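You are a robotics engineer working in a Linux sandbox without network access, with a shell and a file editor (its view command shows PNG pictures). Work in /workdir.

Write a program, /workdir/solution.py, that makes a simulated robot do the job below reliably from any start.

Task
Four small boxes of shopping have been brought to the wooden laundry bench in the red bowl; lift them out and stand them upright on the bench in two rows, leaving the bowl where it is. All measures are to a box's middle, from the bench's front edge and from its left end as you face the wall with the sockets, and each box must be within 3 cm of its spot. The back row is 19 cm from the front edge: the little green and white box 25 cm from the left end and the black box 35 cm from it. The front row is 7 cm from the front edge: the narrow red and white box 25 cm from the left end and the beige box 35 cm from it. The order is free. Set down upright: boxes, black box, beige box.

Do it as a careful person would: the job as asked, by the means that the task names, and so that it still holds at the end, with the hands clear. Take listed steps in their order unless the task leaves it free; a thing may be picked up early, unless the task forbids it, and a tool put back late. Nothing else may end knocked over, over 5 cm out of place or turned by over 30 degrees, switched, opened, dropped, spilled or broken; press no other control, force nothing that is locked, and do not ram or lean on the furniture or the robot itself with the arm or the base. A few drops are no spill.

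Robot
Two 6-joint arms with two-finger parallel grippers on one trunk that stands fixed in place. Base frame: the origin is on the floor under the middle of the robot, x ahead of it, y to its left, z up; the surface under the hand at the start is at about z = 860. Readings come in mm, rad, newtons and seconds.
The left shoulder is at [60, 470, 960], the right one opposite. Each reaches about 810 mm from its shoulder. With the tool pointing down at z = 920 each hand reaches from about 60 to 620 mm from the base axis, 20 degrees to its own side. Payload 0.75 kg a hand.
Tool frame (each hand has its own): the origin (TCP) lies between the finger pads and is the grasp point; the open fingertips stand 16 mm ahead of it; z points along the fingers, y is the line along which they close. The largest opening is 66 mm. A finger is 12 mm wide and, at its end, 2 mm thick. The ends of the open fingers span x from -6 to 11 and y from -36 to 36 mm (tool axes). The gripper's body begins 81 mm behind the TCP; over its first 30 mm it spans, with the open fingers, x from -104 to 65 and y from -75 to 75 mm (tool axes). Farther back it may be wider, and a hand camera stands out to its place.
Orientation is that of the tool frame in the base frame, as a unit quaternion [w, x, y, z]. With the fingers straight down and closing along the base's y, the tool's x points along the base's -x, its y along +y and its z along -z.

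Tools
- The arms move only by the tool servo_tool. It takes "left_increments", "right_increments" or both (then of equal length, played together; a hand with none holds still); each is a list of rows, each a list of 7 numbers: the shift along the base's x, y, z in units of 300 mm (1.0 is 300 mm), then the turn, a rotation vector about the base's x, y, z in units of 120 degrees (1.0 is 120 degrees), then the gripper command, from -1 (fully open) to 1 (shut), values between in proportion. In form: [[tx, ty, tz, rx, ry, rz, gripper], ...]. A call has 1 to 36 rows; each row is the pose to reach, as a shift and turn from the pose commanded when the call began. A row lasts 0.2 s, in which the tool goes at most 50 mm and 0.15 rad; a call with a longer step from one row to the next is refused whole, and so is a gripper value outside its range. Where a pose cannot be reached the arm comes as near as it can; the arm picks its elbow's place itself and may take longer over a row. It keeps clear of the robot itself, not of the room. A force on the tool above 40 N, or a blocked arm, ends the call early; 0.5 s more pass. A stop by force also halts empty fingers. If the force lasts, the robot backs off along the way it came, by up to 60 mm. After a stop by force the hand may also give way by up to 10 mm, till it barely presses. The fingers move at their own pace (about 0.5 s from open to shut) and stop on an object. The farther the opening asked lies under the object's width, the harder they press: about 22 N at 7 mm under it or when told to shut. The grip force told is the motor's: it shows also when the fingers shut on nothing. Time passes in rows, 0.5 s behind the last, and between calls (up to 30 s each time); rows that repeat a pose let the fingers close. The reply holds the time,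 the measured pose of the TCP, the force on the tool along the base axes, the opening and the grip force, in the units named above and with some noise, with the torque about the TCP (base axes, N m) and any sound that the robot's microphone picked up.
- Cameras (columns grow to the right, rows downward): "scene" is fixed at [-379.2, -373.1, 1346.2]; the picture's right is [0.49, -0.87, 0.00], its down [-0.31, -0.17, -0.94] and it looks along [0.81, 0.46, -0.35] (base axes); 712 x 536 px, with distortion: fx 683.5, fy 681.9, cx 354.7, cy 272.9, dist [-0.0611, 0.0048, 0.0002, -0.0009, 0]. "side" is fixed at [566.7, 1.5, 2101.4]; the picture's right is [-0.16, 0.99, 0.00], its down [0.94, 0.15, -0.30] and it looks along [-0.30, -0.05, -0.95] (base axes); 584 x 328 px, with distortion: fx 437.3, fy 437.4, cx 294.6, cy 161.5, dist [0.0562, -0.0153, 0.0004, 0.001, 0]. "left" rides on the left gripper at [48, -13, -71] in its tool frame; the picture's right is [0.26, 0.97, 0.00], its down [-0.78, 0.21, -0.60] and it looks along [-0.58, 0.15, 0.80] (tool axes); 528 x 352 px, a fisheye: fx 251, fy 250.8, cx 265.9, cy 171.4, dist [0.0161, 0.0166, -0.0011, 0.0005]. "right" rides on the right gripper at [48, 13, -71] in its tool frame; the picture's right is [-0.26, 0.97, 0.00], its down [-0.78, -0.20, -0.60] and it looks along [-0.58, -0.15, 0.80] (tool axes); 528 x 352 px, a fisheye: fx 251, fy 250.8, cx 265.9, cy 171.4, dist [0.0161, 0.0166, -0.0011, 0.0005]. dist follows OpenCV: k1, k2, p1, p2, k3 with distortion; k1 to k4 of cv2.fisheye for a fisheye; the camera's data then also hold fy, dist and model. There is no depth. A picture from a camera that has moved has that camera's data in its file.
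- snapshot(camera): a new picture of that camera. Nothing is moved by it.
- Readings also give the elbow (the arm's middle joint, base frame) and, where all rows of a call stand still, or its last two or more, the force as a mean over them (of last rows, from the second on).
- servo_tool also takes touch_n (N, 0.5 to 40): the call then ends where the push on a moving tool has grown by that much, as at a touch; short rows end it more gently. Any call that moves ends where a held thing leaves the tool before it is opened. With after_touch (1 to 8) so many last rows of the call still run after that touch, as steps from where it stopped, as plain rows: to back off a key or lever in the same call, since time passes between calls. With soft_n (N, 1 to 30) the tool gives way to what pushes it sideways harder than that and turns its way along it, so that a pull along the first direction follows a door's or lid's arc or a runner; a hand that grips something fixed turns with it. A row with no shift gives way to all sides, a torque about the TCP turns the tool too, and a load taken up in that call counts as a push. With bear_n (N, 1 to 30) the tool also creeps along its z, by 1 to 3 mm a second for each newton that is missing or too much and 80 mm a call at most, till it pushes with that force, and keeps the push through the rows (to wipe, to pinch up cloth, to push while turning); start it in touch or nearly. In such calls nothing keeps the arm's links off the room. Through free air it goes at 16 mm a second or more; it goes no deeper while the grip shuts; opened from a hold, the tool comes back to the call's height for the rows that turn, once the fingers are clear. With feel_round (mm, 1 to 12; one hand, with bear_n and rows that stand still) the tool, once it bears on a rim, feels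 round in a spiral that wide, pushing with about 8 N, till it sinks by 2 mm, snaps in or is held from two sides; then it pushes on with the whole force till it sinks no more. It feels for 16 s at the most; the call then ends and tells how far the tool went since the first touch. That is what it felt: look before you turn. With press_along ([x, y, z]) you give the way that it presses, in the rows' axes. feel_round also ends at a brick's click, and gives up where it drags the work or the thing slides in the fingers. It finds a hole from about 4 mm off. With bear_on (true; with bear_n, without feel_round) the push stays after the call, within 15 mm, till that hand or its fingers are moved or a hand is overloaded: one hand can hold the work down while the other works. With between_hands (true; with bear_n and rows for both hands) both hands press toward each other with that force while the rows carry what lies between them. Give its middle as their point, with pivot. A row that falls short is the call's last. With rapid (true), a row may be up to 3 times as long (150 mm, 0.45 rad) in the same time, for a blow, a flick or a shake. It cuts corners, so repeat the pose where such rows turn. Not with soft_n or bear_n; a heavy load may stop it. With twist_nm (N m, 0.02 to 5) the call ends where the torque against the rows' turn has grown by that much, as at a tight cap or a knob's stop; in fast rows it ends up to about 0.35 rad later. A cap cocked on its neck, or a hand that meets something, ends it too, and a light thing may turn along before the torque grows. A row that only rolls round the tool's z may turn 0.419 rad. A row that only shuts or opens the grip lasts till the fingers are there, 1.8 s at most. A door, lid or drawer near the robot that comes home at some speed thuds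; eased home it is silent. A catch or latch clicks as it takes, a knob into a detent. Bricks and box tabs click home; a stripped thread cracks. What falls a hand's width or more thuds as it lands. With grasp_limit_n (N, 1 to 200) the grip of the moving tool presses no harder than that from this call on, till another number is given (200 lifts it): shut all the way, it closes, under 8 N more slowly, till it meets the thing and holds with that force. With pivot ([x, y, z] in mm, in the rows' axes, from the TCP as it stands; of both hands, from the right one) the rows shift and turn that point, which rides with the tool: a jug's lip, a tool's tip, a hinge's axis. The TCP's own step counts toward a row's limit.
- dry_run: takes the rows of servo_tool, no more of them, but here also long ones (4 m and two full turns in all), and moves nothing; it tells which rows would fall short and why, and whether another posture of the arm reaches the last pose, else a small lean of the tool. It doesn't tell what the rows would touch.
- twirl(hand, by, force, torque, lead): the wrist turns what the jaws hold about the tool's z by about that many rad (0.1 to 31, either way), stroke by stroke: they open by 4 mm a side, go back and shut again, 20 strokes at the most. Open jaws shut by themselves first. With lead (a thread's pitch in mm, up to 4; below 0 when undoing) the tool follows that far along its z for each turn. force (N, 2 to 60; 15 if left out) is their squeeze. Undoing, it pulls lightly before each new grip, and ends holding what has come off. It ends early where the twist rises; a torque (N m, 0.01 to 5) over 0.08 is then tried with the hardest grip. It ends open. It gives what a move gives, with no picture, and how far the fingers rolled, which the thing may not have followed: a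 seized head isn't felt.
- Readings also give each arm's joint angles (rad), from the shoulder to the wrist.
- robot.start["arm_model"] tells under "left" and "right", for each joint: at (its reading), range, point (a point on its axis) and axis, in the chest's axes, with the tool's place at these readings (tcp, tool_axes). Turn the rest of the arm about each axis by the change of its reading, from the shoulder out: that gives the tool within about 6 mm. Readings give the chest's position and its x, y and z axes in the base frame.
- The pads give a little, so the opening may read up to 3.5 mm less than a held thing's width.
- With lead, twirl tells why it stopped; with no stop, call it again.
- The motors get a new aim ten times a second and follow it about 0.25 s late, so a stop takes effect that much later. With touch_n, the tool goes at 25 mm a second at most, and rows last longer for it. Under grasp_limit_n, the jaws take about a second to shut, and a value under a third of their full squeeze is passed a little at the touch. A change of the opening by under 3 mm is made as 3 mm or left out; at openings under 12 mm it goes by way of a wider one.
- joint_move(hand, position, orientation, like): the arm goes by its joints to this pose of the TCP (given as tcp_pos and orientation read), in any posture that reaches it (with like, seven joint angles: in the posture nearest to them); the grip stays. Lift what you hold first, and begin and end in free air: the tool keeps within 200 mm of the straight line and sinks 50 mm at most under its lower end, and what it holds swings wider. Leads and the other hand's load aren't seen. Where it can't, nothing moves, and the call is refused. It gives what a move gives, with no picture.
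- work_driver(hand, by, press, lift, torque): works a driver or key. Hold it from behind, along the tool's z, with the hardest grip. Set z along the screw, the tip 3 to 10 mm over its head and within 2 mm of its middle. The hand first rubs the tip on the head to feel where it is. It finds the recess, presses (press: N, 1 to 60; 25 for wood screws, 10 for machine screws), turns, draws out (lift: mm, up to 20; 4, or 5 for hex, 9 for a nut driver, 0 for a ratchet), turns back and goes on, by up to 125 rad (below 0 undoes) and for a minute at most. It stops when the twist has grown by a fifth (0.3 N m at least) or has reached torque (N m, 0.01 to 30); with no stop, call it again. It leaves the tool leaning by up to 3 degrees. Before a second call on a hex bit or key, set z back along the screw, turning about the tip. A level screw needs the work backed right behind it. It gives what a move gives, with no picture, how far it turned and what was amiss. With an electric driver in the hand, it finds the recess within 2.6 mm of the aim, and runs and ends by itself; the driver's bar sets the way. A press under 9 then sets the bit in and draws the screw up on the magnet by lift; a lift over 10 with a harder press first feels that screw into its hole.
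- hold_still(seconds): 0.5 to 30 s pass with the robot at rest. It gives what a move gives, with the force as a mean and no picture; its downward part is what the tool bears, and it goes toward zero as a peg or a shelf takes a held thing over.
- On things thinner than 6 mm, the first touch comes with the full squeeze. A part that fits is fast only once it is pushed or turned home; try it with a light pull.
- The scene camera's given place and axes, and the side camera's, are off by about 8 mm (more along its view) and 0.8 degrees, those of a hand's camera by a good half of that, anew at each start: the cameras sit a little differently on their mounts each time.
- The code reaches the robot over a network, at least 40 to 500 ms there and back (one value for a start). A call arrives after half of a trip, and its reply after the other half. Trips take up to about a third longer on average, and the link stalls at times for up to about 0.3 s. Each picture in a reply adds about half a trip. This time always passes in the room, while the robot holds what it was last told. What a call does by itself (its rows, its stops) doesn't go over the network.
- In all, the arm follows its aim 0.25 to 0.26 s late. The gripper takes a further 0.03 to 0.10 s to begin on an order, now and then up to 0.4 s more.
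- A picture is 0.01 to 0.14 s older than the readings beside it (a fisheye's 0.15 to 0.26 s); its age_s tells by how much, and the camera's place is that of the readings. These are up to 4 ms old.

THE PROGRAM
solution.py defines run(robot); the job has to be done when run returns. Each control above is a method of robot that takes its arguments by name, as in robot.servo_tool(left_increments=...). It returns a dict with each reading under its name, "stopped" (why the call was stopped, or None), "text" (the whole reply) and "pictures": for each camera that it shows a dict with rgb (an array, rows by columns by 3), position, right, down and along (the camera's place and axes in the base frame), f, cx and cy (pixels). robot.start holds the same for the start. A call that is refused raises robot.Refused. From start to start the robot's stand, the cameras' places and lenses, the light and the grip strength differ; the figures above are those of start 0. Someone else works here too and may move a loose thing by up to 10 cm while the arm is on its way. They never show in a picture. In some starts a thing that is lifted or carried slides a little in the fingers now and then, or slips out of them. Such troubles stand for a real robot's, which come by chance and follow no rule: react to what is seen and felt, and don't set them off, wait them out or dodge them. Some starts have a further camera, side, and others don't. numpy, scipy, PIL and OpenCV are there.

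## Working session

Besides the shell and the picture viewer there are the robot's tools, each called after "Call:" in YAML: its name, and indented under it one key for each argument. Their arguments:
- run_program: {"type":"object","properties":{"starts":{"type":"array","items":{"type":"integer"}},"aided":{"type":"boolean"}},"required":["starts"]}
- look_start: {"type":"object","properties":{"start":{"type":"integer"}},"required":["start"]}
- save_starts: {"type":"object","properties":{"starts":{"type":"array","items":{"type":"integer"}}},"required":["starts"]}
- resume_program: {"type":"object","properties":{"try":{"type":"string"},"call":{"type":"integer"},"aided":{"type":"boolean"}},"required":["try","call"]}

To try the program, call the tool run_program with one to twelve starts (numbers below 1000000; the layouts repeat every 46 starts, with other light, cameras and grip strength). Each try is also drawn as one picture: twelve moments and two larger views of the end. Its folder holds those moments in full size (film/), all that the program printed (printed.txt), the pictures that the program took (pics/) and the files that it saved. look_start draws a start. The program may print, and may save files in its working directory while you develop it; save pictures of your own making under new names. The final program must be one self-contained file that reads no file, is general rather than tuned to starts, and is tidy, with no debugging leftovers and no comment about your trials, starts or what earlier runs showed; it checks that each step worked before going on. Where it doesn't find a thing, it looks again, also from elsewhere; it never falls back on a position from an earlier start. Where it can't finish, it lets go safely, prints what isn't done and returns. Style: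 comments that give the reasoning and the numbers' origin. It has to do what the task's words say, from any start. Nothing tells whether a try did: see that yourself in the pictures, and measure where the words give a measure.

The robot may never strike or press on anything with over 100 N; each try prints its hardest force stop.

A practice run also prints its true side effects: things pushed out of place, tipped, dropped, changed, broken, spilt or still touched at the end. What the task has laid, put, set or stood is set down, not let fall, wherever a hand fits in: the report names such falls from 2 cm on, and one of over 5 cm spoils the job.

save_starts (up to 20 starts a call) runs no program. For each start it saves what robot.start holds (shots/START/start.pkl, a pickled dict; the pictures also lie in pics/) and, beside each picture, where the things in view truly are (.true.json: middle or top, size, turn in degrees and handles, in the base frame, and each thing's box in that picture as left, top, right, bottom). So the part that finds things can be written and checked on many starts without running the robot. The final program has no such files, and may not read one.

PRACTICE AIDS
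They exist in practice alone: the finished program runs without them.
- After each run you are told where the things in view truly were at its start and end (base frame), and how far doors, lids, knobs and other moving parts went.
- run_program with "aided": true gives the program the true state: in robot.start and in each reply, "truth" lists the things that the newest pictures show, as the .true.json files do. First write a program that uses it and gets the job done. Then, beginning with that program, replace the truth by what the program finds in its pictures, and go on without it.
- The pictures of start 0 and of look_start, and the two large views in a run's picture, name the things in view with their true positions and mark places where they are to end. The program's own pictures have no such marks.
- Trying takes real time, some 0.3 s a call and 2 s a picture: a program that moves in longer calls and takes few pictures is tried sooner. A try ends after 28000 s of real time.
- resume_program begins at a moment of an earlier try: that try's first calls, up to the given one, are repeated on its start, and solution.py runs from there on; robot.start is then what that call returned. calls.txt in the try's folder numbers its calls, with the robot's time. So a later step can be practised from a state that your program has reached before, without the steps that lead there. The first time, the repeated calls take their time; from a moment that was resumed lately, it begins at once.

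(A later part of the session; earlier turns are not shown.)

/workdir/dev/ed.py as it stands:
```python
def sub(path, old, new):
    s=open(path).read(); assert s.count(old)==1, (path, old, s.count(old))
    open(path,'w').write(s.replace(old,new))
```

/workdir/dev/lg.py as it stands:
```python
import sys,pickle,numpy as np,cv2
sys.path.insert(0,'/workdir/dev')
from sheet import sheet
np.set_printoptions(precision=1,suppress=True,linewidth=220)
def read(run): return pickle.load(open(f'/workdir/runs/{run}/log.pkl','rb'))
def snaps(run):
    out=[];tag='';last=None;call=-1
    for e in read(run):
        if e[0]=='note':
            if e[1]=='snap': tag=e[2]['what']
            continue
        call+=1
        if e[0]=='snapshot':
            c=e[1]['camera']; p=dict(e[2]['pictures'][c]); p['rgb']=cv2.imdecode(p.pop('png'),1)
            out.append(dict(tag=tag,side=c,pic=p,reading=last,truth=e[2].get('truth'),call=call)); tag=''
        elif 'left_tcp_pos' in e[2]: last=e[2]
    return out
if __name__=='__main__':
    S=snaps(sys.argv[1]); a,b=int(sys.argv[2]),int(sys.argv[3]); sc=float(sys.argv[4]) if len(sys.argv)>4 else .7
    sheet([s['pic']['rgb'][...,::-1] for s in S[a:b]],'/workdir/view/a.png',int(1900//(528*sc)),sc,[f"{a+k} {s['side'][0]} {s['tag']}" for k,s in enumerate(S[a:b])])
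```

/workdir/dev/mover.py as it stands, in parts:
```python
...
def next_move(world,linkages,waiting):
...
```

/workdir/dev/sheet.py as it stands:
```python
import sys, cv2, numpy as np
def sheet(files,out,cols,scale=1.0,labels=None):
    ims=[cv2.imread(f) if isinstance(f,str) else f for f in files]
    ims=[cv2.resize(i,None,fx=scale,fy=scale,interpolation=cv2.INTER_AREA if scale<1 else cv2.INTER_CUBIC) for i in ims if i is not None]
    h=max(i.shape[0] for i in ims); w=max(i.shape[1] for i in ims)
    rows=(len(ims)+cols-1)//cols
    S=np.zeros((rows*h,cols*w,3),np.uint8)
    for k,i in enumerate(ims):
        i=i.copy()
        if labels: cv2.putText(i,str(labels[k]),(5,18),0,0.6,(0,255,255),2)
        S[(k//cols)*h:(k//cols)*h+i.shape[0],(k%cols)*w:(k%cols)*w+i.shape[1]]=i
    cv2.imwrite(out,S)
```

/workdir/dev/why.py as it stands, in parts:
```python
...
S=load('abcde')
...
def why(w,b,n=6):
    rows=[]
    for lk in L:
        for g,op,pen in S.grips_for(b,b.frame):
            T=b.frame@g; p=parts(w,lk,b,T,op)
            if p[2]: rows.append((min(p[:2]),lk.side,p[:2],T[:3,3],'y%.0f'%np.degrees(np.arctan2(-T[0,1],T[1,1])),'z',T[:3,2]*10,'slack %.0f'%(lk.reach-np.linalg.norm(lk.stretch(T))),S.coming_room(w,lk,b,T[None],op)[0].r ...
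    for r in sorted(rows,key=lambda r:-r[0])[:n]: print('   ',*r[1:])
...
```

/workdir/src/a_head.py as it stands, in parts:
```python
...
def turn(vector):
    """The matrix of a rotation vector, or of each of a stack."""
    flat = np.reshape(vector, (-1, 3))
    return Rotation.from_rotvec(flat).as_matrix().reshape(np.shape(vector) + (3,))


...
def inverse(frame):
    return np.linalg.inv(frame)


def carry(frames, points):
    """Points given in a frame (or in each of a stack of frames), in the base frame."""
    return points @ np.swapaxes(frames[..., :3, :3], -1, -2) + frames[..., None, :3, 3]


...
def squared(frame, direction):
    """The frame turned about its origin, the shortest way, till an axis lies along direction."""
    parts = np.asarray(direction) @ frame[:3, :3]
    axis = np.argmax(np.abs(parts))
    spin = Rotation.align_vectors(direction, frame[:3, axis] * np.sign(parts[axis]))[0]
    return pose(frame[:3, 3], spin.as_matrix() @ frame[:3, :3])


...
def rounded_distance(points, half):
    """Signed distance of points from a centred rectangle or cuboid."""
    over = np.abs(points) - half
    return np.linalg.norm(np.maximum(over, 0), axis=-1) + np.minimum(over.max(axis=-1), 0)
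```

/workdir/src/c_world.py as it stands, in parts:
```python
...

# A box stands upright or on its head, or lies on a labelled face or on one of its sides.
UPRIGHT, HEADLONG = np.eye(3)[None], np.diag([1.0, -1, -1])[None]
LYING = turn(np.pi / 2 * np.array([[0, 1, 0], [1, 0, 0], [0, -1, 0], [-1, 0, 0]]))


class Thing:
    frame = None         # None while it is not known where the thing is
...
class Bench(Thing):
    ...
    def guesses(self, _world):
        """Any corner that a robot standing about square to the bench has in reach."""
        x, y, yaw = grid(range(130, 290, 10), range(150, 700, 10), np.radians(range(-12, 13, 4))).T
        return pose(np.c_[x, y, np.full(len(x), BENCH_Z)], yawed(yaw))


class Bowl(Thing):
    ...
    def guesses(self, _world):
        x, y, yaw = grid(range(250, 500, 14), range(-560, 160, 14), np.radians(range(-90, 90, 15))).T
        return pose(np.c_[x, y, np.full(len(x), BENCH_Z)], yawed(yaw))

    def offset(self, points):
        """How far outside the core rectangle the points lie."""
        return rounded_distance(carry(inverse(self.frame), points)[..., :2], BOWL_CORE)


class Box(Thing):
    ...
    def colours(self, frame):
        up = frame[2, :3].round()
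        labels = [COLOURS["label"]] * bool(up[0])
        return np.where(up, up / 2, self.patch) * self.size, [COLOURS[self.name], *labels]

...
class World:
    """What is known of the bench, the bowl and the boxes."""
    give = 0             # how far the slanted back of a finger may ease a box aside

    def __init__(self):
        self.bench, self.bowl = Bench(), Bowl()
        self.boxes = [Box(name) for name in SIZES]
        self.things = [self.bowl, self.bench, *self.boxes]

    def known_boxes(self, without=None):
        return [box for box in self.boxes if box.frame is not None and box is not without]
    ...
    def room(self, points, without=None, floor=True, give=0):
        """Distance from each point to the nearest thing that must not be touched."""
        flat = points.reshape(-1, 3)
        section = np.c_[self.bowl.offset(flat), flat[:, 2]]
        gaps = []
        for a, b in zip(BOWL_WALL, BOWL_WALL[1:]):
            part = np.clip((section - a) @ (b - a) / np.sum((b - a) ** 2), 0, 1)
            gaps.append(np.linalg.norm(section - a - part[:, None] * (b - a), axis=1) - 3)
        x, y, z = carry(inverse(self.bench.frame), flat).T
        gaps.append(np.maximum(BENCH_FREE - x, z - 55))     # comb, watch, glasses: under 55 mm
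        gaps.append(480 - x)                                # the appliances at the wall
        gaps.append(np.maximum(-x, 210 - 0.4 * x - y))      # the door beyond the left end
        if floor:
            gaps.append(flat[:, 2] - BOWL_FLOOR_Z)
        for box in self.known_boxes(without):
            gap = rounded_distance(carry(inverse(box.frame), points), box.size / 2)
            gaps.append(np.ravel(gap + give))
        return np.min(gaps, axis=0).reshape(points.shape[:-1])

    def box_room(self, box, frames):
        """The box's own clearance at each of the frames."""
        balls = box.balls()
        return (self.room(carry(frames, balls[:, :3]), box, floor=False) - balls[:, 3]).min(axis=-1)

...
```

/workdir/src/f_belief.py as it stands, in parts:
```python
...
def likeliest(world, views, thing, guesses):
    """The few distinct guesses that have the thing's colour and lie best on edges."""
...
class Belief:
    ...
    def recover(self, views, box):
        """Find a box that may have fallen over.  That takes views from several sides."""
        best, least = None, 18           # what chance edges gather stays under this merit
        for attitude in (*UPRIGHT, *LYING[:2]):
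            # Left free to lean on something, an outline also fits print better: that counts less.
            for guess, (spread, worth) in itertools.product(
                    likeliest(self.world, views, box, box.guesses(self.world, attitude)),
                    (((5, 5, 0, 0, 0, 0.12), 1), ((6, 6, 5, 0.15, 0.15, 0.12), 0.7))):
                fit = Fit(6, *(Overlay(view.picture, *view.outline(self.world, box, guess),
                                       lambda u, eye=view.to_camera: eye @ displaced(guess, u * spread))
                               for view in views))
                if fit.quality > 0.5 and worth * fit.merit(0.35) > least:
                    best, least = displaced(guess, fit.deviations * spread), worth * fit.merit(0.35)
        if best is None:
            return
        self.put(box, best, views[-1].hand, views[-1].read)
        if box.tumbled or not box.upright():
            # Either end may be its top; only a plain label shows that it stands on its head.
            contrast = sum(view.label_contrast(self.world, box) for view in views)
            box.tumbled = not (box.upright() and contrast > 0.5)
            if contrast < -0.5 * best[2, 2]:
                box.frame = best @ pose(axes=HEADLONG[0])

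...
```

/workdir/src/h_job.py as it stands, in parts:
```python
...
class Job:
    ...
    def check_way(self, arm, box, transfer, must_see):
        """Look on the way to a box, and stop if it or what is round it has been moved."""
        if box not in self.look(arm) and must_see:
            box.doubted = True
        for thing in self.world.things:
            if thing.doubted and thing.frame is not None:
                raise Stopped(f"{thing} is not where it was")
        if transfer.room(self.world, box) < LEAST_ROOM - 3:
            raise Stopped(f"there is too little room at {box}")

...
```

```bash
cd /workdir; ls runs/030_start66 runs/030_start66/film; grep -v "^$" runs/030_start66/printed.txt | head -40; cat dev/show.py | head -60; cat dev/load.py; ls dev
```

```text
runs/030_start66:
calls.txt
film
film.png
log.pkl
pics
printed.txt
solution.py

runs/030_start66/film:
00_0s.png
01_25s.png
02_76s.png
03_101s.png
04_134s.png
05_160s.png
06_239s.png
07_311s.png
08_434s.png
09_583s.png
10_727s.png
11_883s.png
move black Transfer right from [ 408. -196.  914.] up [0. 0. 1.] to [249.  59. 910.] up [0. 0. 1.] merit 14 t 41.7
move black Transfer left from [247.  60. 910.] up [-0. -0.  1.] to [394.  31. 910.] up [0. 0. 1.] merit 22 t 25.1
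move red Transfer right from [ 319. -110.  924.] up [0. 0. 1.] to [296.  46. 920.] up [0. 0. 1.] merit 21 t 129.1
Trying again: test drop at [ 317. -112. 1116.].
move green Transfer right from [ 408. -110.  899.] up [0. 0. 1.] to [265. 119. 895.] up [0. 0. 1.] merit 14 t 246.6
move green Transfer left from [262. 122. 895.] up [-0.  0.  1.] to [395. 129. 895.] up [0. 0. 1.] merit 20 t 205.8
move beige Transfer right from [ 319. -199.  914.] up [0. 0. 1.] to [275.  29. 910.] up [0. 0. 1.] merit 12 t 361.4
Not done (what is left was not found, or has no safe grip). Not on its spot: the red box.
import sys
sys.path.insert(0,'/workdir/dev')
from load import *
from lg import *
S=load('abcde')
NAMES={'black':'black dye box','red':'laces box','green':'floss box','beige':'plasters box'}
def desc(T):
    y=T[:3,1]; yaw=np.degrees(np.arctan2(-y[0],y[1])); lean=np.degrees(np.arcsin(np.clip(-T[2,0],-1,1)))
    return f'{T[:3,3].round()} y{yaw:.0f} l{lean:.0f}'
K=np.array([1,1,1,57.3,57.3,57.3])
def lines(run):
    truth={};snap=-1;call=-1;t=0
    for e in read(run):
        if e[0]!='note':
            call+=1; t=e[2].get('time',t)
            if e[0]=='snapshot': snap+=1
            fresh={x['name']:x for x in e[2].get('truth') or []}; truth.update(fresh)
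            if e[2].get('stopped') or 'out of reach' in e[2].get('text',''): yield 'x',f"   !! call {call} {(e[2].get('stopped') or 'out of reach')[:90]} "
            if 'heard' in e[2].get('text','') or 'sound' in e[2].get('text',''): yield 'x',f"   !! call {call} "+str([l for l in e[2]['text'].split('\n') if 'sound' in l or 'heard' in l])
            continue
        k=e[2]
        if e[1]=='look':
            o=''
            for n in k['seen']:
                f=k['frames'][n]
                if f is None: continue
                o+=f" {n}{(f[:2,3]-truth[NAMES[n]]['centre'][:2]).round()}" if n in NAMES and NAMES[n] in truth else f" {n}{f[:2,3].round()}"
            bad=' '.join(f"{'S' if x[5] else '?'}{x[0]}:{x[1]},q{x[2]:.2f},l{x[3]:.1f},d{x[4]:.0f}" for x in k['sight'] if (not x[6] and x[1]>20 and not x[5]) or (x[5] and x[6] and 'find' not in k['where']))
            yield 'L' if k.get('doubted') else 'l',f"  #{snap} {k['side'][0]} {k['where']}:{o} {bad} {k.get('doubted') or ''}"
        if e[1]=='step': yield 's',f"      step {k['where']} miss {(k['local']*K).round(1)} dz {k['miss'][2]:.1f} lead {(k['lead']*K).round()}"
        if e[1]=='transfer': yield 't',f"[{call}] t={t:.0f} {k['box']} {k['side']} room {k['room']:.0f} {desc(k['take'])} -> {desc(k['put'])}"
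        if e[1]=='hand':
            tr=truth.get(NAMES[k['box']]) if NAMES[k['box']] in fresh else None; f=k['tool']@k['after']
            yield 'H' if S.apart(k['after'],k['before'],70)>7 or (tr and (np.linalg.norm(f[:3,3]-tr['centre'])>10 or tr['tilt']>10)) else 'h',f"  #{snap} hand w{k['width']} change {(S.twist_to(k['after'],k['before'])*K).round(1)} tilt {np.degrees(np.arccos(min(1,abs(f[2,2])))):.0f}"+(f" err {(f[:3,3]-tr['centre']).round()} truetilt {tr['tilt']}" if tr else '')
        if e[1]=='recover':
            f=k['frame']; tr=truth.get(NAMES[k['box']])
            yield 'r',f"      recover {k['box']} true {tr and tr['centre']} tilt {tr and tr['tilt']} high {tr and np.diff(tr['foot_top_z'])} "+('NOT FOUND' if f is None else f"err {(f[:3,3]-tr['centre']).round() if tr else ''} up {f[2,:3].round(1)} votes {np.round(k['votes'],2).tolist()}")
        if e[1]=='stopped': yield 'x',f"   ** [{call}] {k['why']}"
    yield 'x',f'end t={t:.0f} calls {call} pictures {snap+1}'
def pics(run,ids,scale=.9,out='a'):
    L=read(run); ims=[];snap=-1; w=S.World(); 
    for i,e in enumerate(L):
        if e[0]=='snapshot':
            snap+=1
            if snap not in ids: continue
            p=dict(list(e[2]['pictures'].values())[0]); p['rgb']=cv2.imdecode(p['png'],1); P=S.Picture(p)
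            im=(255*(p['rgb'][...,::-1]/255.)**.7).astype(np.uint8).copy()
            n=L[i+1] if i+1<len(L) else ('',)
            def draw(o,F,c):
                for x in P.trace(F,o)[0][o.facing(F)>.1]: cv2.circle(im,(int(x[0]*16),int(x[1]*16)),16,c,-1,cv2.LINE_AA,4)
            if n[0]=='note' and n[1]=='look':
                k=n[2]
                for t in w.things:
                    f=k['frames'][t.name]
                    if f is not None: draw(t.outline((S.inverse(f)@k['camera'])[:3,3]),S.inverse(k['camera'])@f,(0,255,0) if t.name in k['seen'] else (255,0,255))
            if n[0]=='note' and n[1]=='hand': k=n[2]; draw(S.Box(k['box']).edges,S.inverse(k['mount'])@k['after'],(0,255,255))
            ims.append((im,snap))
    sheet([i for i,k in ims],f'/workdir/view/{out}.png',int(1910//(528*scale)),scale,[k for i,k in ims])
if __name__=='__main__':
    if sys.argv[2]=='p':
import glob,types,sys
def load(parts=None):
    m=types.ModuleType('sol')
    for f in sorted(glob.glob('/workdir/src/*.py')):
        if parts is None or f.split('/')[-1][0] in parts: exec(compile(open(f).read(),f,'exec'),m.__dict__)
    return m
aided1.py
benchbias.py
benchfit.py
build.sh
calls.py
cam.py
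colours.pkl
colours.py
dist.py
dropper.py
dropper2.py
dropper3.py
ed.py
edgeview.py
errfit.py
exp1.py
exp10.py
exp2.py
exp3.py
exp4.py
exp5.py
exp6.py
exp7.py
exp8.py
exp9.py
faces.py
fingerfit.py
flatplan.py
forces.py
fullplan.py
handtest.py
kin.py
labels.py
labels2.py
labels3.py
labels4.py
last.py
lg.py
load.py
logger.py
lyingplan.py
mounts.pkl
mover.py
ordertest.py
overlay.py
plandiag.py
plantest.py
rectest.py
replay.py
replay0.py
sheet.py
show.py
showlog.py
sidecol.py
slides.py
sub.py
tips.py
topview.py
tri.py
true_005_start1.pkl
true_005_start2.pkl
true_005_start3.pkl
truecam.py
why.py
```

```bash
cd /workdir; for s in 65 67 68 69; do echo == $s; grep -v "^$" runs/030_start$s/printed.txt | cut -c1-170 | head -24; done
```

```text
== 65
move black Transfer right from [ 407. -145.  914.] up [0. 0. 1.] to [248. 125. 910.] up [0. 0. 1.] merit 12 t 40.7
Trying again: test drop at [ 408. -148. 1102.].
move red Transfer right from [319. -55. 924.] up [0. 0. 1.] to [248. 125. 920.] up [0. 0. 1.] merit 19 t 138.3
Trying again: the beige box is not where it was.
move red Transfer right from [319. -55. 924.] up [0. 0. 1.] to [248. 126. 920.] up [0. 0. 1.] merit 18 t 305.5
Trying again: test drop at [ 316.  -50. 1137.].
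move green Transfer right from [408. -54. 899.] up [0. 0. 1.] to [248. 140. 895.] up [0. 0. 1.] merit 17 t 504.2
move black Tipping right from [ 363. -146.  903.] up [-0.96  0.05  0.29] to [378. -87. 910.] up [0.  1.  0.3] merit 1 t 722.6
Trying again: the beige box is not where it was.
move black Tipping right from [ 364. -143.  903.] up [-0.96  0.05  0.29] to [ 301. -128.  949.] up [-0.3  0.  -1. ] merit -4 t 951.8
Trying again: the beige box is not where it was.
move black Tipping right from [ 364. -143.  903.] up [-0.96  0.05  0.29] to [ 355. -202.  916.] up [-0.  -1.   0.3] merit 1 t 1172.5
Trying again: the beige box is not where it was.
move black Tipping right from [ 364. -143.  903.] up [-0.96  0.05  0.29] to [ 354. -202.  916.] up [-0.  -1.   0.3] merit 1 t 1396.0
Trying again: the beige box is not where it was.
move black Tipping right from [ 364. -143.  903.] up [-0.96  0.05  0.29] to [ 354. -202.  916.] up [-0.  -1.   0.3] merit 2 t 1619.8
Trying again: the beige box is not where it was.
move black Tipping right from [ 364. -143.  903.] up [-0.96  0.05  0.29] to [ 354. -202.  916.] up [-0.  -1.   0.3] merit 2 t 1843.5
Trying again: the beige box is not where it was.
move black Tipping right from [ 364. -143.  903.] up [-0.96  0.05  0.29] to [ 354. -202.  916.] up [-0.  -1.   0.3] merit 2 t 2067.4
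Trying again: the beige box is not where it was.
move black Tipping right from [ 364. -143.  903.] up [-0.96  0.05  0.29] to [ 354. -202.  916.] up [-0.  -1.   0.3] merit 2 t 2291.1
Trying again: the beige box is not where it was.
move black Tipping right from [ 364. -143.  903.] up [-0.96  0.05  0.29] to [ 354. -202.  916.] up [-0.  -1.   0.3] merit 2 t 2514.8
== 67
move black Transfer right from [ 408. -249.  914.] up [0. 0. 1.] to [391. -24. 910.] up [0. 0. 1.] merit 9 t 42.3
move red Transfer right from [ 317. -162.  924.] up [0. 0. 1.] to [274.  76. 920.] up [0. 0. 1.] merit 9 t 89.7
Trying again: test drop at [ 314. -151. 1150.].
move green Transfer right from [ 406. -161.  899.] up [0. 0. 1.] to [292.  68. 895.] up [0. 0. 1.] merit 14 t 136.2
move green Transfer left from [290.  70. 895.] up [-0.  0.  1.] to [392.  78. 895.] up [0. 0. 1.] merit 20 t 25.7
move beige Transfer right from [ 315. -253.  914.] up [0. 0. 1.] to [272. -22. 910.] up [0. 0. 1.] merit 19 t 248.5
Trying again: test drop at [ 312. -252. 1096.].
move beige Transfer right from [ 317. -316.  899.] up [0. 1. 0.] to [276.   8. 895.] up [0. 1. 0.] merit 16 t 359.7
move beige Transfer left from [273.   8. 895.] up [0. 1. 0.] to [271. -22. 910.] up [0. 0. 1.] merit 14 t 460.2
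Not done (what is left was not found, or has no safe grip). Not on its spot: the red box.
== 68
move black Transfer right from [ 405. -150.  914.] up [0. 0. 1.] to [250. 124. 910.] up [0. 0. 1.] merit 12 t 48.7
move black Transfer left from [251. 124. 910.] up [ 0. -0.  1.] to [390.  79. 910.] up [0. 0. 1.] merit 22 t 28.2
move red Transfer right from [317. -63. 924.] up [0. 0. 1.] to [263. 110. 920.] up [0. 0. 1.] merit 20 t 127.2
Trying again: test drop at [ 314.  -58. 1079.].
move green Transfer right from [405. -63. 899.] up [0. 0. 1.] to [247. 124. 895.] up [0. 0. 1.] merit 13 t 240.8
move green Transfer left from [244. 125. 895.] up [ 0. -0.  1.] to [393. 178. 895.] up [0. 0. 1.] merit 20 t 204.5
move beige Transfer right from [ 314. -153.  914.] up [0. 0. 1.] to [248. 124. 910.] up [0. 0. 1.] merit 21 t 356.6
move beige Transfer left from [246. 123. 910.] up [-0. -0.  1.] to [272.  78. 910.] up [0. 0. 1.] merit 22 t 431.5
Not done (what is left was not found, or has no safe grip). Not on its spot: the red box.
== 69
move black Transfer right from [ 409. -197.  914.] up [0. 0. 1.] to [246.  56. 910.] up [0. 0. 1.] merit 14 t 41.8
move black Transfer left from [243.  57. 910.] up [ 0. -0.  1.] to [392.  29. 910.] up [0. 0. 1.] merit 22 t 25.5
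move red Transfer right from [ 320. -109.  924.] up [0. 0. 1.] to [248.  60. 920.] up [0. 0. 1.] merit 21 t 129.3
Trying again: test drop at [ 320. -115. 1073.].
move green Transfer right from [ 409. -106.  899.] up [0. 0. 1.] to [246. 121. 895.] up [0. 0. 1.] merit 14 t 399.3
Trying again: test drop at [ 394.  -94. 1104.].
move green Transfer right from [ 387. -193.  889.] up [0. 1. 0.] to [277. 123. 885.] up [0. 1. 0.] merit 9 t 658.2
move green Transfer left from [274. 123. 885.] up [0. 1. 0.] to [392. 134. 895.] up [0. 0. 1.] merit 14 t 960.7
move beige Transfer right from [ 320. -197.  914.] up [0. 0. 1.] to [273.  33. 910.] up [0. 0. 1.] merit 12 t 1220.2
move black Transfer left from [394.  30. 910.] up [0. 0. 1.] to [275. 274. 910.] up [0. 0. 1.] merit 22 t 1464.1
Trying again: the red box is not where it was.
move beige Transfer left from [270.  34. 910.] up [-0. -0.  1.] to [246. 243. 910.] up [0. 0. 1.] merit 9 t 1514.3
move beige Transfer left from [245. 244. 910.] up [ 0. -0.  1.] to [273.  33. 910.] up [0. 0. 1.] merit 22 t 1754.7
Not done (what is left was not found, or has no safe grip). Not on its spot: the red box.
```

View /workdir/runs/030_start66/film.png

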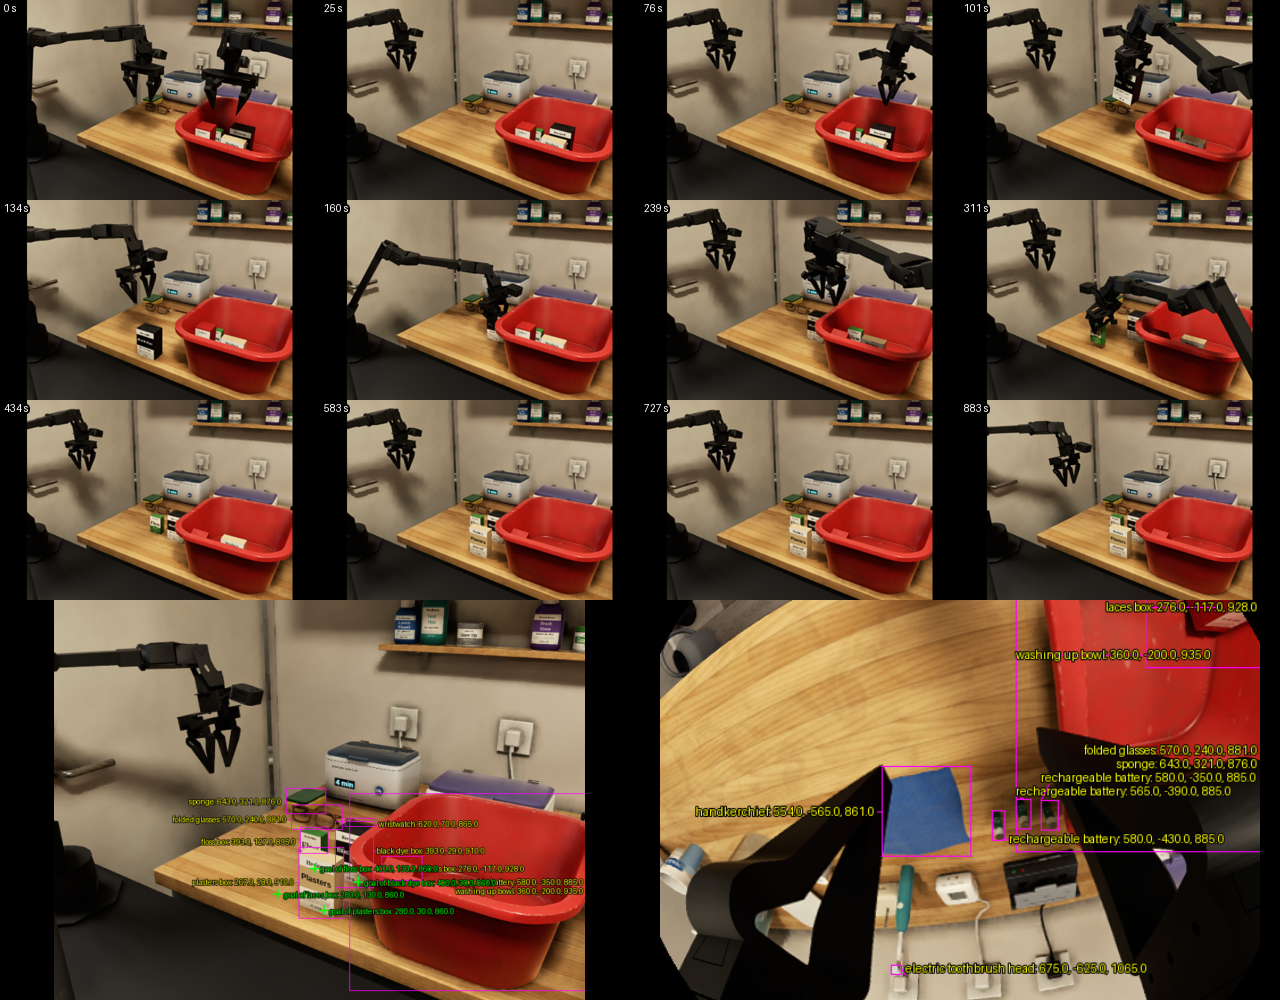

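```bash
cd /workdir; export OMP_NUM_THREADS=1; cat dev/rectest.py; cat dev/lg.py; for s in 66 67 68 69; do echo == $s; python3 dev/show.py 030_start$s r | grep "recover red" | cut -c1-200; done
```

```text
"""Joint search on logged triples of views: rectest.py RUN:a,b,c:box[:n] ...  (n = leave the true place out)"""
import sys,time
sys.path.insert(0,'/workdir/dev')
from load import *
from lg import *
S=load('abcdef')
NAMES={'black':'black dye box','red':'laces box','green':'floss box','beige':'plasters box'}
FITS=[]
f0=S.Fit.__init__
def f1(s,*a): f0(s,*a); FITS.append(s)
S.Fit.__init__=f1
def looks(run):
    L=read(run); out={}; snap=-1; truth={}; last=L[0][2]
    for i,e in enumerate(L[:-1]):
        if e[0]=='servo_tool': last=e[2]
        if e[0]!='note': truth.update({x['name']:x for x in e[2].get('truth') or []})
        if e[0]=='snapshot':
            snap+=1
            if L[i+1][:2]==('note','look'): out[snap]=(list(e[2]['pictures'].values())[0],L[i+1][2],dict(truth),last)
    st=dict(L[0][2]); st['pictures']={c:{**p,'rgb':cv2.imdecode(p['png'],1)} for c,p in st['pictures'].items()}
    return out,{s:S.Hand(s,st) for s in('left','right')}
def test(run,ids,name,neg=False,cache={}):
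    if run not in cache: cache.clear(); cache[run]=looks(run)
    lk,H=cache[run]; w=S.World(); B=S.Belief(w,list(H.values())); views=[]
    for t in w.things: t.frame=lk[ids[-1]][1]['frames'][t.name]
    for i in ids:
        p,k,truth,last=lk[i]; v=S.View(H[k['side']],{**p,'rgb':cv2.imdecode(p['png'],1)},last[k['side']+'_width'])
        v.camera=w.bowl.frame@S.inverse(k['frames']['bowl'])@k['camera'] if i<8 else k['camera']; v.eye,v.to_camera=v.camera[:3,3],S.inverse(v.camera); views.append(v)
    box=[b for b in w.boxes if b.name==name][0]; tr=truth[NAMES[name]]; box.frame=None if neg else S.pose(np.add(tr['centre'],[30,20,0])); box.doubted=True
    if neg:
        g0=box.guesses; box.guesses=lambda *a:(lambda g:g[np.linalg.norm(g[:,:3,3]-tr['centre'],axis=1)>90])(g0(*a))
    FITS.clear(); t0=time.time(); B.recover(views,box)
    top=sorted(FITS,key=lambda f:-f.merit(.35)); o=''; shown=[]
    for f in top:
        F=views[0].camera@f.frame
        if any(np.linalg.norm(F[:3,3]-G[:3,3])<6 for G in shown) or len(shown)>1: continue
        shown.append(F); o+=f" [n{f.points:.0f} q{f.quality:.2f} m{f.merit(.35):.0f} e{np.linalg.norm(F[:3,3]-tr['centre']):.0f} up{F[2,:3].round(2).tolist()} r{S.apart(F,w.settled(box,F),50):.0f}]"
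    print(run,ids,name,'NEG' if neg else f"tilt {tr['tilt']}",'not found' if box.wanted() else 'FOUND votes '+str([round(float(v.label_contrast(w,box)),1) for v in views])+f' up {box.frame[2,2]:.1f}',o,'%.0fs'%(time.time()-t0),flush=True)
    return views,w,box,[views[0].camera@f.frame for f in top]
if __name__=='__main__':
    for a in sys.argv[1:]:
        run,ids,names,*neg=a.split(':')
        for n in names.split(','): test(run,[int(x) for x in ids.split(',')],n,bool(neg))
import sys,pickle,numpy as np,cv2
sys.path.insert(0,'/workdir/dev')
from sheet import sheet
np.set_printoptions(precision=1,suppress=True,linewidth=220)
def read(run): return pickle.load(open(f'/workdir/runs/{run}/log.pkl','rb'))
def snaps(run):
    out=[];tag='';last=None;call=-1
    for e in read(run):
        if e[0]=='note':
            if e[1]=='snap': tag=e[2]['what']
            continue
        call+=1
        if e[0]=='snapshot':
            c=e[1]['camera']; p=dict(e[2]['pictures'][c]); p['rgb']=cv2.imdecode(p.pop('png'),1)
            out.append(dict(tag=tag,side=c,pic=p,reading=last,truth=e[2].get('truth'),call=call)); tag=''
        elif 'left_tcp_pos' in e[2]: last=e[2]
    return out
if __name__=='__main__':
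    S=snaps(sys.argv[1]); a,b=int(sys.argv[2]),int(sys.argv[3]); sc=float(sys.argv[4]) if len(sys.argv)>4 else .7
    sheet([s['pic']['rgb'][...,::-1] for s in S[a:b]],'/workdir/view/a.png',int(1900//(528*sc)),sc,[f"{a+k} {s['side'][0]} {s['tag']}" for k,s in enumerate(S[a:b])])
== 66
      recover red true [276.0, -117.0, 928.0] tilt 33 high [128.] err [ 1.  6. -3.] up [ 0.1 -0.5  0.9] votes [0.0, -0.14, 0.27]
      recover red true [276.0, -117.0, 928.0] tilt 33 high [128.] NOT FOUND
      recover red true [276.0, -117.0, 928.0] tilt 33 high [128.] NOT FOUND
      recover red true [276.0, -117.0, 928.0] tilt 33 high [128.] NOT FOUND
      recover red true [276.0, -117.0, 928.0] tilt 33 high [128.] NOT FOUND
      recover red true [276.0, -117.0, 928.0] tilt 33 high [128.] NOT FOUND
      recover red true [276.0, -117.0, 928.0] tilt 33 high [128.] NOT FOUND
      recover red true [276.0, -117.0, 928.0] tilt 33 high [128.] NOT FOUND
      recover red true [276.0, -117.0, 928.0] tilt 33 high [128.] NOT FOUND
      recover red true [276.0, -117.0, 928.0] tilt 33 high [128.] NOT FOUND
== 67
      recover red true [276.0, -164.0, 928.0] tilt 31 high [129.] err [-6. -1. -4.] up [ 0.4 -0.  -0.9] votes [0.0, 0.58, 0.0]
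      recover red true [275.0, -164.0, 928.0] tilt 31 high [129.] NOT FOUND
      recover red true [275.0, -164.0, 928.0] tilt 31 high [129.] NOT FOUND
      recover red true [275.0, -164.0, 928.0] tilt 31 high [129.] NOT FOUND
      recover red true [275.0, -164.0, 928.0] tilt 31 high [129.] NOT FOUND
      recover red true [275.0, -164.0, 928.0] tilt 31 high [129.] NOT FOUND
      recover red true [275.0, -164.0, 928.0] tilt 31 high [129.] NOT FOUND
      recover red true [275.0, -164.0, 928.0] tilt 31 high [129.] NOT FOUND
      recover red true [275.0, -164.0, 928.0] tilt 31 high [129.] NOT FOUND
      recover red true [275.0, -164.0, 928.0] tilt 31 high [129.] NOT FOUND
== 68
      recover red true [273.0, -70.0, 928.0] tilt 31 high [128.] err [-2. -1. -3.] up [ 0.  -0.5  0.9] votes [0.0, 0.54, -0.13]
      recover red true [273.0, -70.0, 928.0] tilt 31 high [128.] NOT FOUND
      recover red true [273.0, -70.0, 928.0] tilt 31 high [128.] NOT FOUND
      recover red true [273.0, -70.0, 928.0] tilt 31 high [128.] NOT FOUND
      recover red true [273.0, -70.0, 928.0] tilt 31 high [128.] NOT FOUND
      recover red true [273.0, -70.0, 928.0] tilt 31 high [128.] NOT FOUND
      recover red true [273.0, -70.0, 928.0] tilt 31 high [128.] NOT FOUND
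      recover red true [273.0, -70.0, 928.0] tilt 31 high [128.] NOT FOUND
      recover red true [273.0, -70.0, 928.0] tilt 31 high [128.] NOT FOUND
      recover red true [273.0, -70.0, 928.0] tilt 31 high [128.] NOT FOUND
== 69
      recover red true [277.0, -116.0, 928.0] tilt 33 high [128.] NOT FOUND
      recover red true [277.0, -116.0, 928.0] tilt 33 high [128.] NOT FOUND
      recover red true [277.0, -116.0, 928.0] tilt 33 high [128.] NOT FOUND
      recover red true [277.0, -116.0, 928.0] tilt 33 high [128.] NOT FOUND
      recover red true [277.0, -116.0, 928.0] tilt 33 high [128.] NOT FOUND
      recover red true [277.0, -116.0, 928.0] tilt 33 high [128.] NOT FOUND
      recover red true [277.0, -116.0, 928.0] tilt 33 high [128.] NOT FOUND
      recover red true [277.0, -116.0, 928.0] tilt 33 high [128.] NOT FOUND
      recover red true [277.0, -116.0, 928.0] tilt 33 high [128.] NOT FOUND
      recover red true [277.0, -116.0, 928.0] tilt 33 high [128.] NOT FOUND
      recover red true [277.0, -116.0, 928.0] tilt 33 high [128.] NOT FOUND
      recover red true [277.0, -116.0, 928.0] tilt 33 high [128.] NOT FOUND
      recover red true [277.0, -116.0, 928.0] tilt 33 high [128.] NOT FOUND
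      recover red true [277.0, -116.0, 928.0] tilt 33 high [128.] NOT FOUND
      recover red true [277.0, -116.0, 928.0] tilt 33 high [128.] NOT FOUND
      recover red true [277.0, -116.0, 928.0] tilt 33 high [128.] NOT FOUND
      recover red true [277.0, -116.0, 928.0] tilt 33 high [128.] NOT FOUND
      recover red true [277.0, -116.0, 928.0] tilt 33 high [128.] NOT FOUND
      recover red true [277.0, -116.0, 928.0] tilt 33 high [128.] NOT FOUND
      recover red true [277.0, -116.0, 928.0] tilt 33 high [128.] NOT FOUND
      recover red true [277.0, -116.0, 928.0] tilt 33 high [128.] NOT FOUND
      recover red true [277.0, -116.0, 928.0] tilt 33 high [128.] NOT FOUND
      recover red true [277.0, -116.0, 928.0] tilt 33 high [128.] NOT FOUND
      recover red true [277.0, -116.0, 928.0] tilt 33 high [128.] err [-14. 162.  -8.] up [0. 0. 1.] votes [0.0, -0.17, 0.0]
      recover red true [277.0, -116.0, 928.0] tilt 33 high [128.] err [-51. 121. -43.] up [-1.  0. -0.] votes [0.16, 0.13, -0.04]
      recover red true [277.0, -116.0, 928.0] tilt 33 high [128.] NOT FOUND
      recover red true [277.0, -116.0, 928.0] tilt 33 high [128.] NOT FOUND
      recover red true [277.0, -116.0, 928.0] tilt 33 high [128.] NOT FOUND
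      recover red true [277.0, -116.0, 928.0] tilt 33 high [128.] NOT FOUND
      recover red true [277.0, -116.0, 928.0] tilt 33 high [128.] NOT FOUND
      recover red true [277.0, -116.0, 928.0] tilt 33 high [128.] NOT FOUND
      recover red true [277.0, -116.0, 928.0] tilt 33 high [128.] NOT FOUND
      recover red true [277.0, -116.0, 928.0] tilt 33 high [128.] NOT FOUND
      recover red true [277.0, -116.0, 928.0] tilt 33 high [128.] NOT FOUND
      recover red true [277.0, -116.0, 928.0] tilt 33 high [128.] NOT FOUND
      recover red true [277.0, -116.0, 928.0] tilt 33 high [128.] NOT FOUND
      recover red true [277.0, -116.0, 928.0] tilt 33 high [128.] NOT FOUND
      recover red true [277.0, -116.0, 928.0] tilt 33 high [128.] NOT FOUND
      recover red true [277.0, -116.0, 928.0] tilt 33 high [128.] NOT FOUND
      recover red true [277.0, -116.0, 928.0] tilt 33 high [128.] NOT FOUND
      recover red true [277.0, -116.0, 928.0] tilt 33 high [128.] NOT FOUND
      recover red true [277.0, -116.0, 928.0] tilt 33 high [128.] NOT FOUND
```

```bash
cd /workdir; export OMP_NUM_THREADS=1; cat > dev/leanplan.py <<'EOF'
"""Plan from the logged belief right after a recovery: leanplan.py RUN box [n-th find]"""
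import sys,time
sys.path.insert(0,'/workdir/dev')
from why import *
from lg import read
def state(run,name,nth=0):
    fr=None;n=0
    for e in read(run):
        if e[0]!='note': continue
        if e[1]=='search': fr=dict(e[2]['frames'])
        if e[1]=='recover' and e[2]['box']==name and e[2]['frame'] is not None:
            if n==nth: fr[name]=e[2]['frame']; break
            n+=1
    w=S.World()
    for t in w.things: t.frame=fr[t.name]
    return w,{b.name:b for b in w.boxes}
if __name__=='__main__':
    w,B=state(sys.argv[1],sys.argv[2],int(sys.argv[3]) if len(sys.argv)>3 else 0); b=B[sys.argv[2]]
    np.set_printoptions(precision=2); print('bowl',w.bowl.frame[:3,3],w.bowl.frame[:2,0]); print(b.frame); np.set_printoptions(precision=0)
    print('own',w.box_room(b,b.frame[None])); why(w,b,8)
    t=time.time(); m=S.next_move(w,L,[b]); print(m and (m[0].name,type(m[1]).__name__,m[1].merit,w.give,(m[0].frame@m[1].grip)[:3,3],m[1].place[:3,3],m[1].place[2,:3]),time.time()-t)
EOF
python3 dev/leanplan.py 030_start66 red > /tmp/a.txt & python3 dev/leanplan.py 030_start68 red > /tmp/b.txt; wait; cat /tmp/a.txt /tmp/b.txt; python3 dev/show.py 030_start66 rL | grep -n -B4 -A2 "recover red" | head -30 | cut -c1-150
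```

```text
bowl [ 362.44 -198.25  860.  ] [1. 0.]
[[   0.02   -0.88   -0.47  276.51]
 [   1.      0.05   -0.06 -111.24]
 [   0.07   -0.46    0.88  925.34]
 [   0.      0.      0.      1.  ]]
own [0.]
    right [19. -3.] [ 257. -114.  962.] y-1 z [-5.  1. -9.] slack 100 -inf
    right [28. -3.] [ 257. -114.  962.] y-1 z [-3.  1. -9.] slack 114 -inf
    right [34. -3.] [ 257. -114.  962.] y179 z [ -2.   1. -10.] slack 128 -inf
    right [28. -4.] [ 257. -114.  962.] y179 z [-3.  1. -9.] slack 114 -inf
    right [37. -4.] [ 257. -114.  962.] y179 z [  0.   1. -10.] slack 143 -inf
    right [25. -4.] [ 257. -114.  962.] y-1 z [ -2.   1. -10.] slack 128 -inf
    right [20. -5.] [ 257. -114.  962.] y179 z [-5.  1. -9.] slack 100 -inf
    right [16. -5.] [ 263. -113.  951.] y-1 z [-3.  1. -9.] slack 114 -inf
None 127.78831434249878
bowl [ 357.91 -151.29  860.  ] [ 1. -0.]
[[  0.03  -0.89  -0.46 271.44]
 [  1.     0.03   0.   -71.46]
 [  0.01  -0.46   0.89 924.62]
 [  0.     0.     0.     1.  ]]
own [10.]
    right [15. -1.] [252. -71. 962.] y-2 z [-5.  0. -9.] slack 65 -inf
    right [30. -1.] [252. -71. 962.] y178 z [ -2.   0. -10.] slack 88 -inf
    right [24. -1.] [252. -71. 962.] y-2 z [-3.  0. -9.] slack 76 -inf
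    right [25. -1.] [252. -71. 962.] y178 z [-3.  0. -9.] slack 76 -inf
    right [16. -2.] [252. -71. 962.] y178 z [-5.  0. -9.] slack 65 -inf
    right [12. -2.] [258. -71. 950.] y-2 z [-3.  0. -9.] slack 77 -inf
    right [24. -3.] [252. -71. 962.] y-2 z [ -2.   0. -10.] slack 88 -inf
    right [19. -3.] [258. -71. 950.] y178 z [ -2.   0. -10.] slack 90 -inf
None 132.16204714775085
1-  #26 r survey<find_boxes: bowl[ 363. -198.] black[3. 0.] green[3. 0.] beige[4. 1.]  ['red']
2-  #27 r survey<find_boxes: bowl[ 363. -198.] bench[205. 379.] green[3. 0.] beige[4. 1.]  ['red']
3-  #28 r survey<find_boxes: bowl[ 362. -198.] bench[204. 379.] green[3. 0.] beige[3. 1.]  ['red']
4:      recover red true [276.0, -117.0, 928.0] tilt 33 high [128.] err [ 1.  6. -3.] up [ 0.1 -0.5  0.9] votes [0.0, -0.14, 0.27]
5-  #50 r survey<find_boxes: bowl[ 363. -199.] black[ 4. -0.] green[4. 0.] beige[ 4. -1.]  ['red']
6-  #51 r survey<find_boxes: bowl[ 363. -199.] bench[206. 379.] beige[ 4. -1.]  ['red']
7-  #52 r survey<find_boxes: bowl[ 362. -199.] bench[206. 379.] green[4. 0.]  ['red']
8:      recover red true [276.0, -117.0, 928.0] tilt 33 high [128.] NOT FOUND
9:      recover red true [276.0, -117.0, 928.0] tilt 33 high [128.] NOT FOUND
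10:      recover red true [276.0, -117.0, 928.0] tilt 33 high [128.] NOT FOUND
11:      recover red true [276.0, -117.0, 928.0] tilt 33 high [128.] NOT FOUND
12:      recover red true [276.0, -117.0, 928.0] tilt 33 high [128.] NOT FOUND
13:      recover red true [276.0, -117.0, 928.0] tilt 33 high [128.] NOT FOUND
14:      recover red true [276.0, -117.0, 928.0] tilt 33 high [128.] NOT FOUND
15:      recover red true [276.0, -117.0, 928.0] tilt 33 high [128.] NOT FOUND
16:      recover red true [276.0, -117.0, 928.0] tilt 33 high [128.] NOT FOUND
```

```bash
cd /workdir; export OMP_NUM_THREADS=1; cp -r src src_old8; python3 - <<'EOF'
import sys; sys.path.insert(0,'dev')
from ed import sub
sub('src/c_world.py','''# A box stands upright or on its head, or lies on a labelled face or on one of its sides.
UPRIGHT, HEADLONG = np.eye(3)[None], np.diag([1.0, -1, -1])[None]
LYING = turn(np.pi / 2 * np.array([[0, 1, 0], [1, 0, 0], [0, -1, 0], [-1, 0, 0]]))
''','''# A box stands upright or on its head, or lies on a labelled face or on one of its sides.
# In falling it may also come to lean on the bowl's wall or on another box.
UPRIGHT, HEADLONG = np.eye(3)[None], np.diag([1.0, -1, -1])[None]
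LYING, LEANING = turn(np.multiply.outer(np.radians([90, 30]),
                                        [[0, 1, 0], [1, 0, 0], [0, -1, 0], [-1, 0, 0]]))
''')
sub('src/c_world.py','''        up = frame[2, :3].round()
''','''        up = squared(frame, [0, 0, 1])[2, :3].round()
''')
sub('src/c_world.py','''    give = 0             # how far the slanted back of a finger may ease a box aside''','''    give = 0             # how far the slanted back of a finger may ease a loose thing aside''')
sub('src/c_world.py','''        flat = points.reshape(-1, 3)
        section = np.c_[self.bowl.offset(flat), flat[:, 2]]''','''        flat, give = points.reshape(-1, 3), np.broadcast_to(give, points.shape[:-1]).ravel()
        section = np.c_[self.bowl.offset(flat), flat[:, 2]]''')
sub('src/c_world.py','''            gaps.append(np.linalg.norm(section - a - part[:, None] * (b - a), axis=1) - 3)''','''            gaps.append(np.linalg.norm(section - a - part[:, None] * (b - a), axis=1) - 3 + give)''')
sub('src/c_world.py','''            gap = rounded_distance(carry(inverse(box.frame), points), box.size / 2)
            gaps.append(np.ravel(gap + give))
''','''            gaps.append(rounded_distance(carry(inverse(box.frame), flat), box.size / 2) + give)
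''')
sub('src/f_belief.py','''        for attitude in (*UPRIGHT, *LYING[:2]):
            # Left free to lean on something, an outline also fits print better: that counts less.
            for guess, (spread, worth) in itertools.product(
                    likeliest(self.world, views, box, box.guesses(self.world, attitude)),
                    (((5, 5, 0, 0, 0, 0.12), 1), ((6, 6, 5, 0.15, 0.15, 0.12), 0.7))):
''','''        # Left free to lean on something, an outline also fits print better: that counts less.
        resting, free = ((5, 5, 0, 0, 0, 0.12), 1), ((6, 6, 5, 0.15, 0.15, 0.12), 0.7)
        for attitude in (*UPRIGHT, *LYING[:2], *LEANING):
            for guess, (spread, worth) in itertools.product(
                    likeliest(self.world, views, box, box.guesses(self.world, attitude)),
                    [free] + [resting] * bool(np.abs(attitude[2]).max() > 0.99)):
''')
sub('src/h_job.py','''            if thing.doubted and thing.frame is not None:
                raise Stopped''','''            if thing.doubted and thing.frame is not None:
                thing.telling += 15      # or a half-hidden neighbour might hold the work up for ever
                raise Stopped''')
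EOF
for s in 66 67 68 69; do python3 dev/show.py 030_start$s rLl | grep -B3 "recover red" | grep -v "^--" | awk '/#/{printf "%s ", $1} /recover/{print $2,$(NF-1),$NF}' | head -12 | tr '\n' '|'; echo; done
```

```text
#26 #27 #28 red -0.14, 0.27]|#50 #51 #52 red NOT FOUND|#53 #54 #55 red NOT FOUND|#56 #57 #58 red NOT FOUND|#59 #60 #61 red NOT FOUND|#62 #63 #64 red NOT FOUND|#65 #66 #67 red NOT FOUND|#68 #69 #70 red NOT FOUND|#71 #72 #73 red NOT FOUND|#74 #75 #76 red NOT FOUND|
#20 #21 #22 red 0.58, 0.0]|#64 #65 #66 red NOT FOUND|#67 #68 #69 red NOT FOUND|#70 #71 #72 red NOT FOUND|#73 #74 #75 red NOT FOUND|#76 #77 #78 red NOT FOUND|#79 #80 #81 red NOT FOUND|#82 #83 #84 red NOT FOUND|#85 #86 #87 red NOT FOUND|#88 #89 #90 red NOT FOUND|
#26 #27 #28 red 0.54, -0.13]|#57 #58 #59 red NOT FOUND|#60 #61 #62 red NOT FOUND|#63 #64 #65 red NOT FOUND|#66 #67 #68 red NOT FOUND|#69 #70 #71 red NOT FOUND|#72 #73 #74 red NOT FOUND|#75 #76 #77 red NOT FOUND|#78 #79 #80 red NOT FOUND|#81 #82 #83 red NOT FOUND|
#26 #27 #28 red NOT FOUND|#29 #30 #31 red NOT FOUND|#32 #33 #34 red NOT FOUND|#35 #36 #37 red NOT FOUND|#38 #39 #40 red NOT FOUND|#46 #47 #48 red NOT FOUND|#49 #50 #51 red NOT FOUND|#52 #53 #54 red NOT FOUND|#55 #56 #57 red NOT FOUND|#58 #59 #60 red NOT FOUND|#68 #69 #70 red NOT FOUND|#71 #72 #73 red NOT FOUND|
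```

```bash
cd /workdir; export OMP_NUM_THREADS=1; (python3 dev/rectest.py 030_start66:26,27,28:red 030_start66:50,51,52:red 030_start66:53,54,55:red 030_start66:56,57,58:red 030_start67:20,21,22:red 030_start67:64,65,66:red 030_start67:67,68,69:red > /tmp/a.txt 2>&1) & python3 dev/rectest.py 030_start68:26,27,28:red 030_start68:57,58,59:red 030_start68:60,61,62:red 030_start69:26,27,28:red 030_start69:29,30,31:red 030_start69:46,47,48:red 030_start69:68,69,70:red > /tmp/b.txt 2>&1; wait; cat /tmp/a.txt /tmp/b.txt
```

```text
030_start66 [26, 27, 28] red tilt 33 FOUND votes [0.0, 0.6, 0.9] up 0.9  [n148 q0.73 m56 e4 up[0.5, 0.03, 0.87] r26] [n105 q0.54 m20 e8 up[0.44, 0.11, 0.89] r24] 26s
030_start66 [50, 51, 52] red tilt 33 FOUND votes [0.0, 0.8, 0.5] up 0.9  [n134 q0.78 m57 e4 up[-0.01, 0.51, 0.86] r27] [n113 q0.39 m5 e26 up[0.0, 0.04, 1.0] r8] 33s
030_start66 [53, 54, 55] red tilt 33 FOUND votes [-0.0, 0.7, 0.0] up 0.9  [n91 q0.76 m37 e5 up[0.02, -0.52, 0.86] r27] [n84 q0.63 m24 e14 up[0.17, -0.43, 0.89] r25] 36s
030_start66 [56, 57, 58] red tilt 33 not found  [n25 q0.66 m8 e7 up[0.06, 0.53, 0.85] r28] [n26 q0.63 m7 e96 up[-0.09, 1.0, 0.0] r4] 33s
030_start67 [20, 21, 22] red tilt 31 FOUND votes [0.0, 0.3, 0.0] up 0.9  [n154 q0.74 m60 e2 up[-0.01, 0.48, 0.88] r25] [n108 q0.59 m26 e7 up[0.38, 0.02, 0.92] r20] 32s
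030_start67 [64, 65, 66] red tilt 31 FOUND votes [0.0, 0.0, 0.0] up 0.9  [n130 q0.75 m52 e2 up[-0.02, 0.5, 0.87] r26] [n125 q0.38 m4 e33 up[-0.08, -0.2, 0.98] r11] 38s
030_start67 [67, 68, 69] red tilt 31 FOUND votes [0.0, 0.0, 0.0] up 0.9  [n88 q0.71 m32 e3 up[0.49, 0.02, 0.87] r26] [n82 q0.60 m20 e15 up[0.46, 0.21, 0.86] r27] 37s
030_start68 [26, 27, 28] red tilt 31 FOUND votes [0.0, 0.8, 0.3] up 0.9  [n164 q0.78 m70 e2 up[0.02, -0.49, 0.87] r26] [n120 q0.47 m14 e32 up[-0.11, 0.69, 0.71] r39] 28s
030_start68 [57, 58, 59] red tilt 31 FOUND votes [0.0, 0.0, 0.0] up 0.9  [n141 q0.76 m57 e3 up[0.02, -0.5, 0.87] r26] [n101 q0.41 m6 e41 up[-0.2, -0.01, 0.98] r10] 34s
030_start68 [60, 61, 62] red tilt 31 FOUND votes [0.1, 0.7, 0.0] up 0.9  [n98 q0.72 m36 e4 up[0.02, -0.49, 0.87] r26] [n108 q0.37 m2 e45 up[-0.98, 0.21, -0.03] r11] 37s
030_start69 [26, 27, 28] red tilt 33 FOUND votes [0.0, 0.6, 0.9] up 0.9  [n147 q0.74 m57 e6 up[-0.03, 0.5, 0.87] r26] [n108 q0.51 m18 e39 up[-0.03, 0.81, 0.59] r52] 30s
030_start69 [29, 30, 31] red tilt 33 FOUND votes [-0.0, 1.0, 0.0] up 0.9  [n73 q0.77 m30 e6 up[-0.01, 0.51, 0.86] r27] [n79 q0.58 m18 e10 up[-0.01, 0.43, 0.9] r23] 34s
030_start69 [46, 47, 48] red tilt 33 FOUND votes [0.0, 0.8, 0.9] up 0.9  [n103 q0.73 m39 e6 up[0.0, 0.52, 0.85] r28] [n108 q0.48 m14 e16 up[0.2, -0.49, 0.85] r28] 28s
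030_start69 [68, 69, 70] red tilt 33 not found  [n42 q0.68 m14 e68 up[-0.09, 1.0, -0.02] r5] [n63 q0.54 m12 e45 up[0.53, 0.13, 0.84] r29] 32s
```

```bash
cd /workdir; export OMP_NUM_THREADS=1; python3 dev/leanplan.py 030_start66 red > /tmp/a.txt & python3 dev/leanplan.py 030_start68 red > /tmp/b.txt; wait; tail -n1 /tmp/a.txt /tmp/b.txt; python3 dev/show.py 030_start66 p 26,27,28,50,51,52 1.0 || python3 dev/show.py 030_start66 p 50-52 1.1
```

```text
==> /tmp/a.txt <==
('red', 'Transfer', np.float64(4.531072649808993), 16, array([ 263., -113.,  951.]), array([275., 129., 920.]), array([0., 0., 1.])) 67.893141746521

==> /tmp/b.txt <==
('red', 'Transfer', np.float64(7.05838012901149), 16, array([258., -71., 950.]), array([272., 179., 920.]), array([0., 0., 1.])) 69.54311752319336
```

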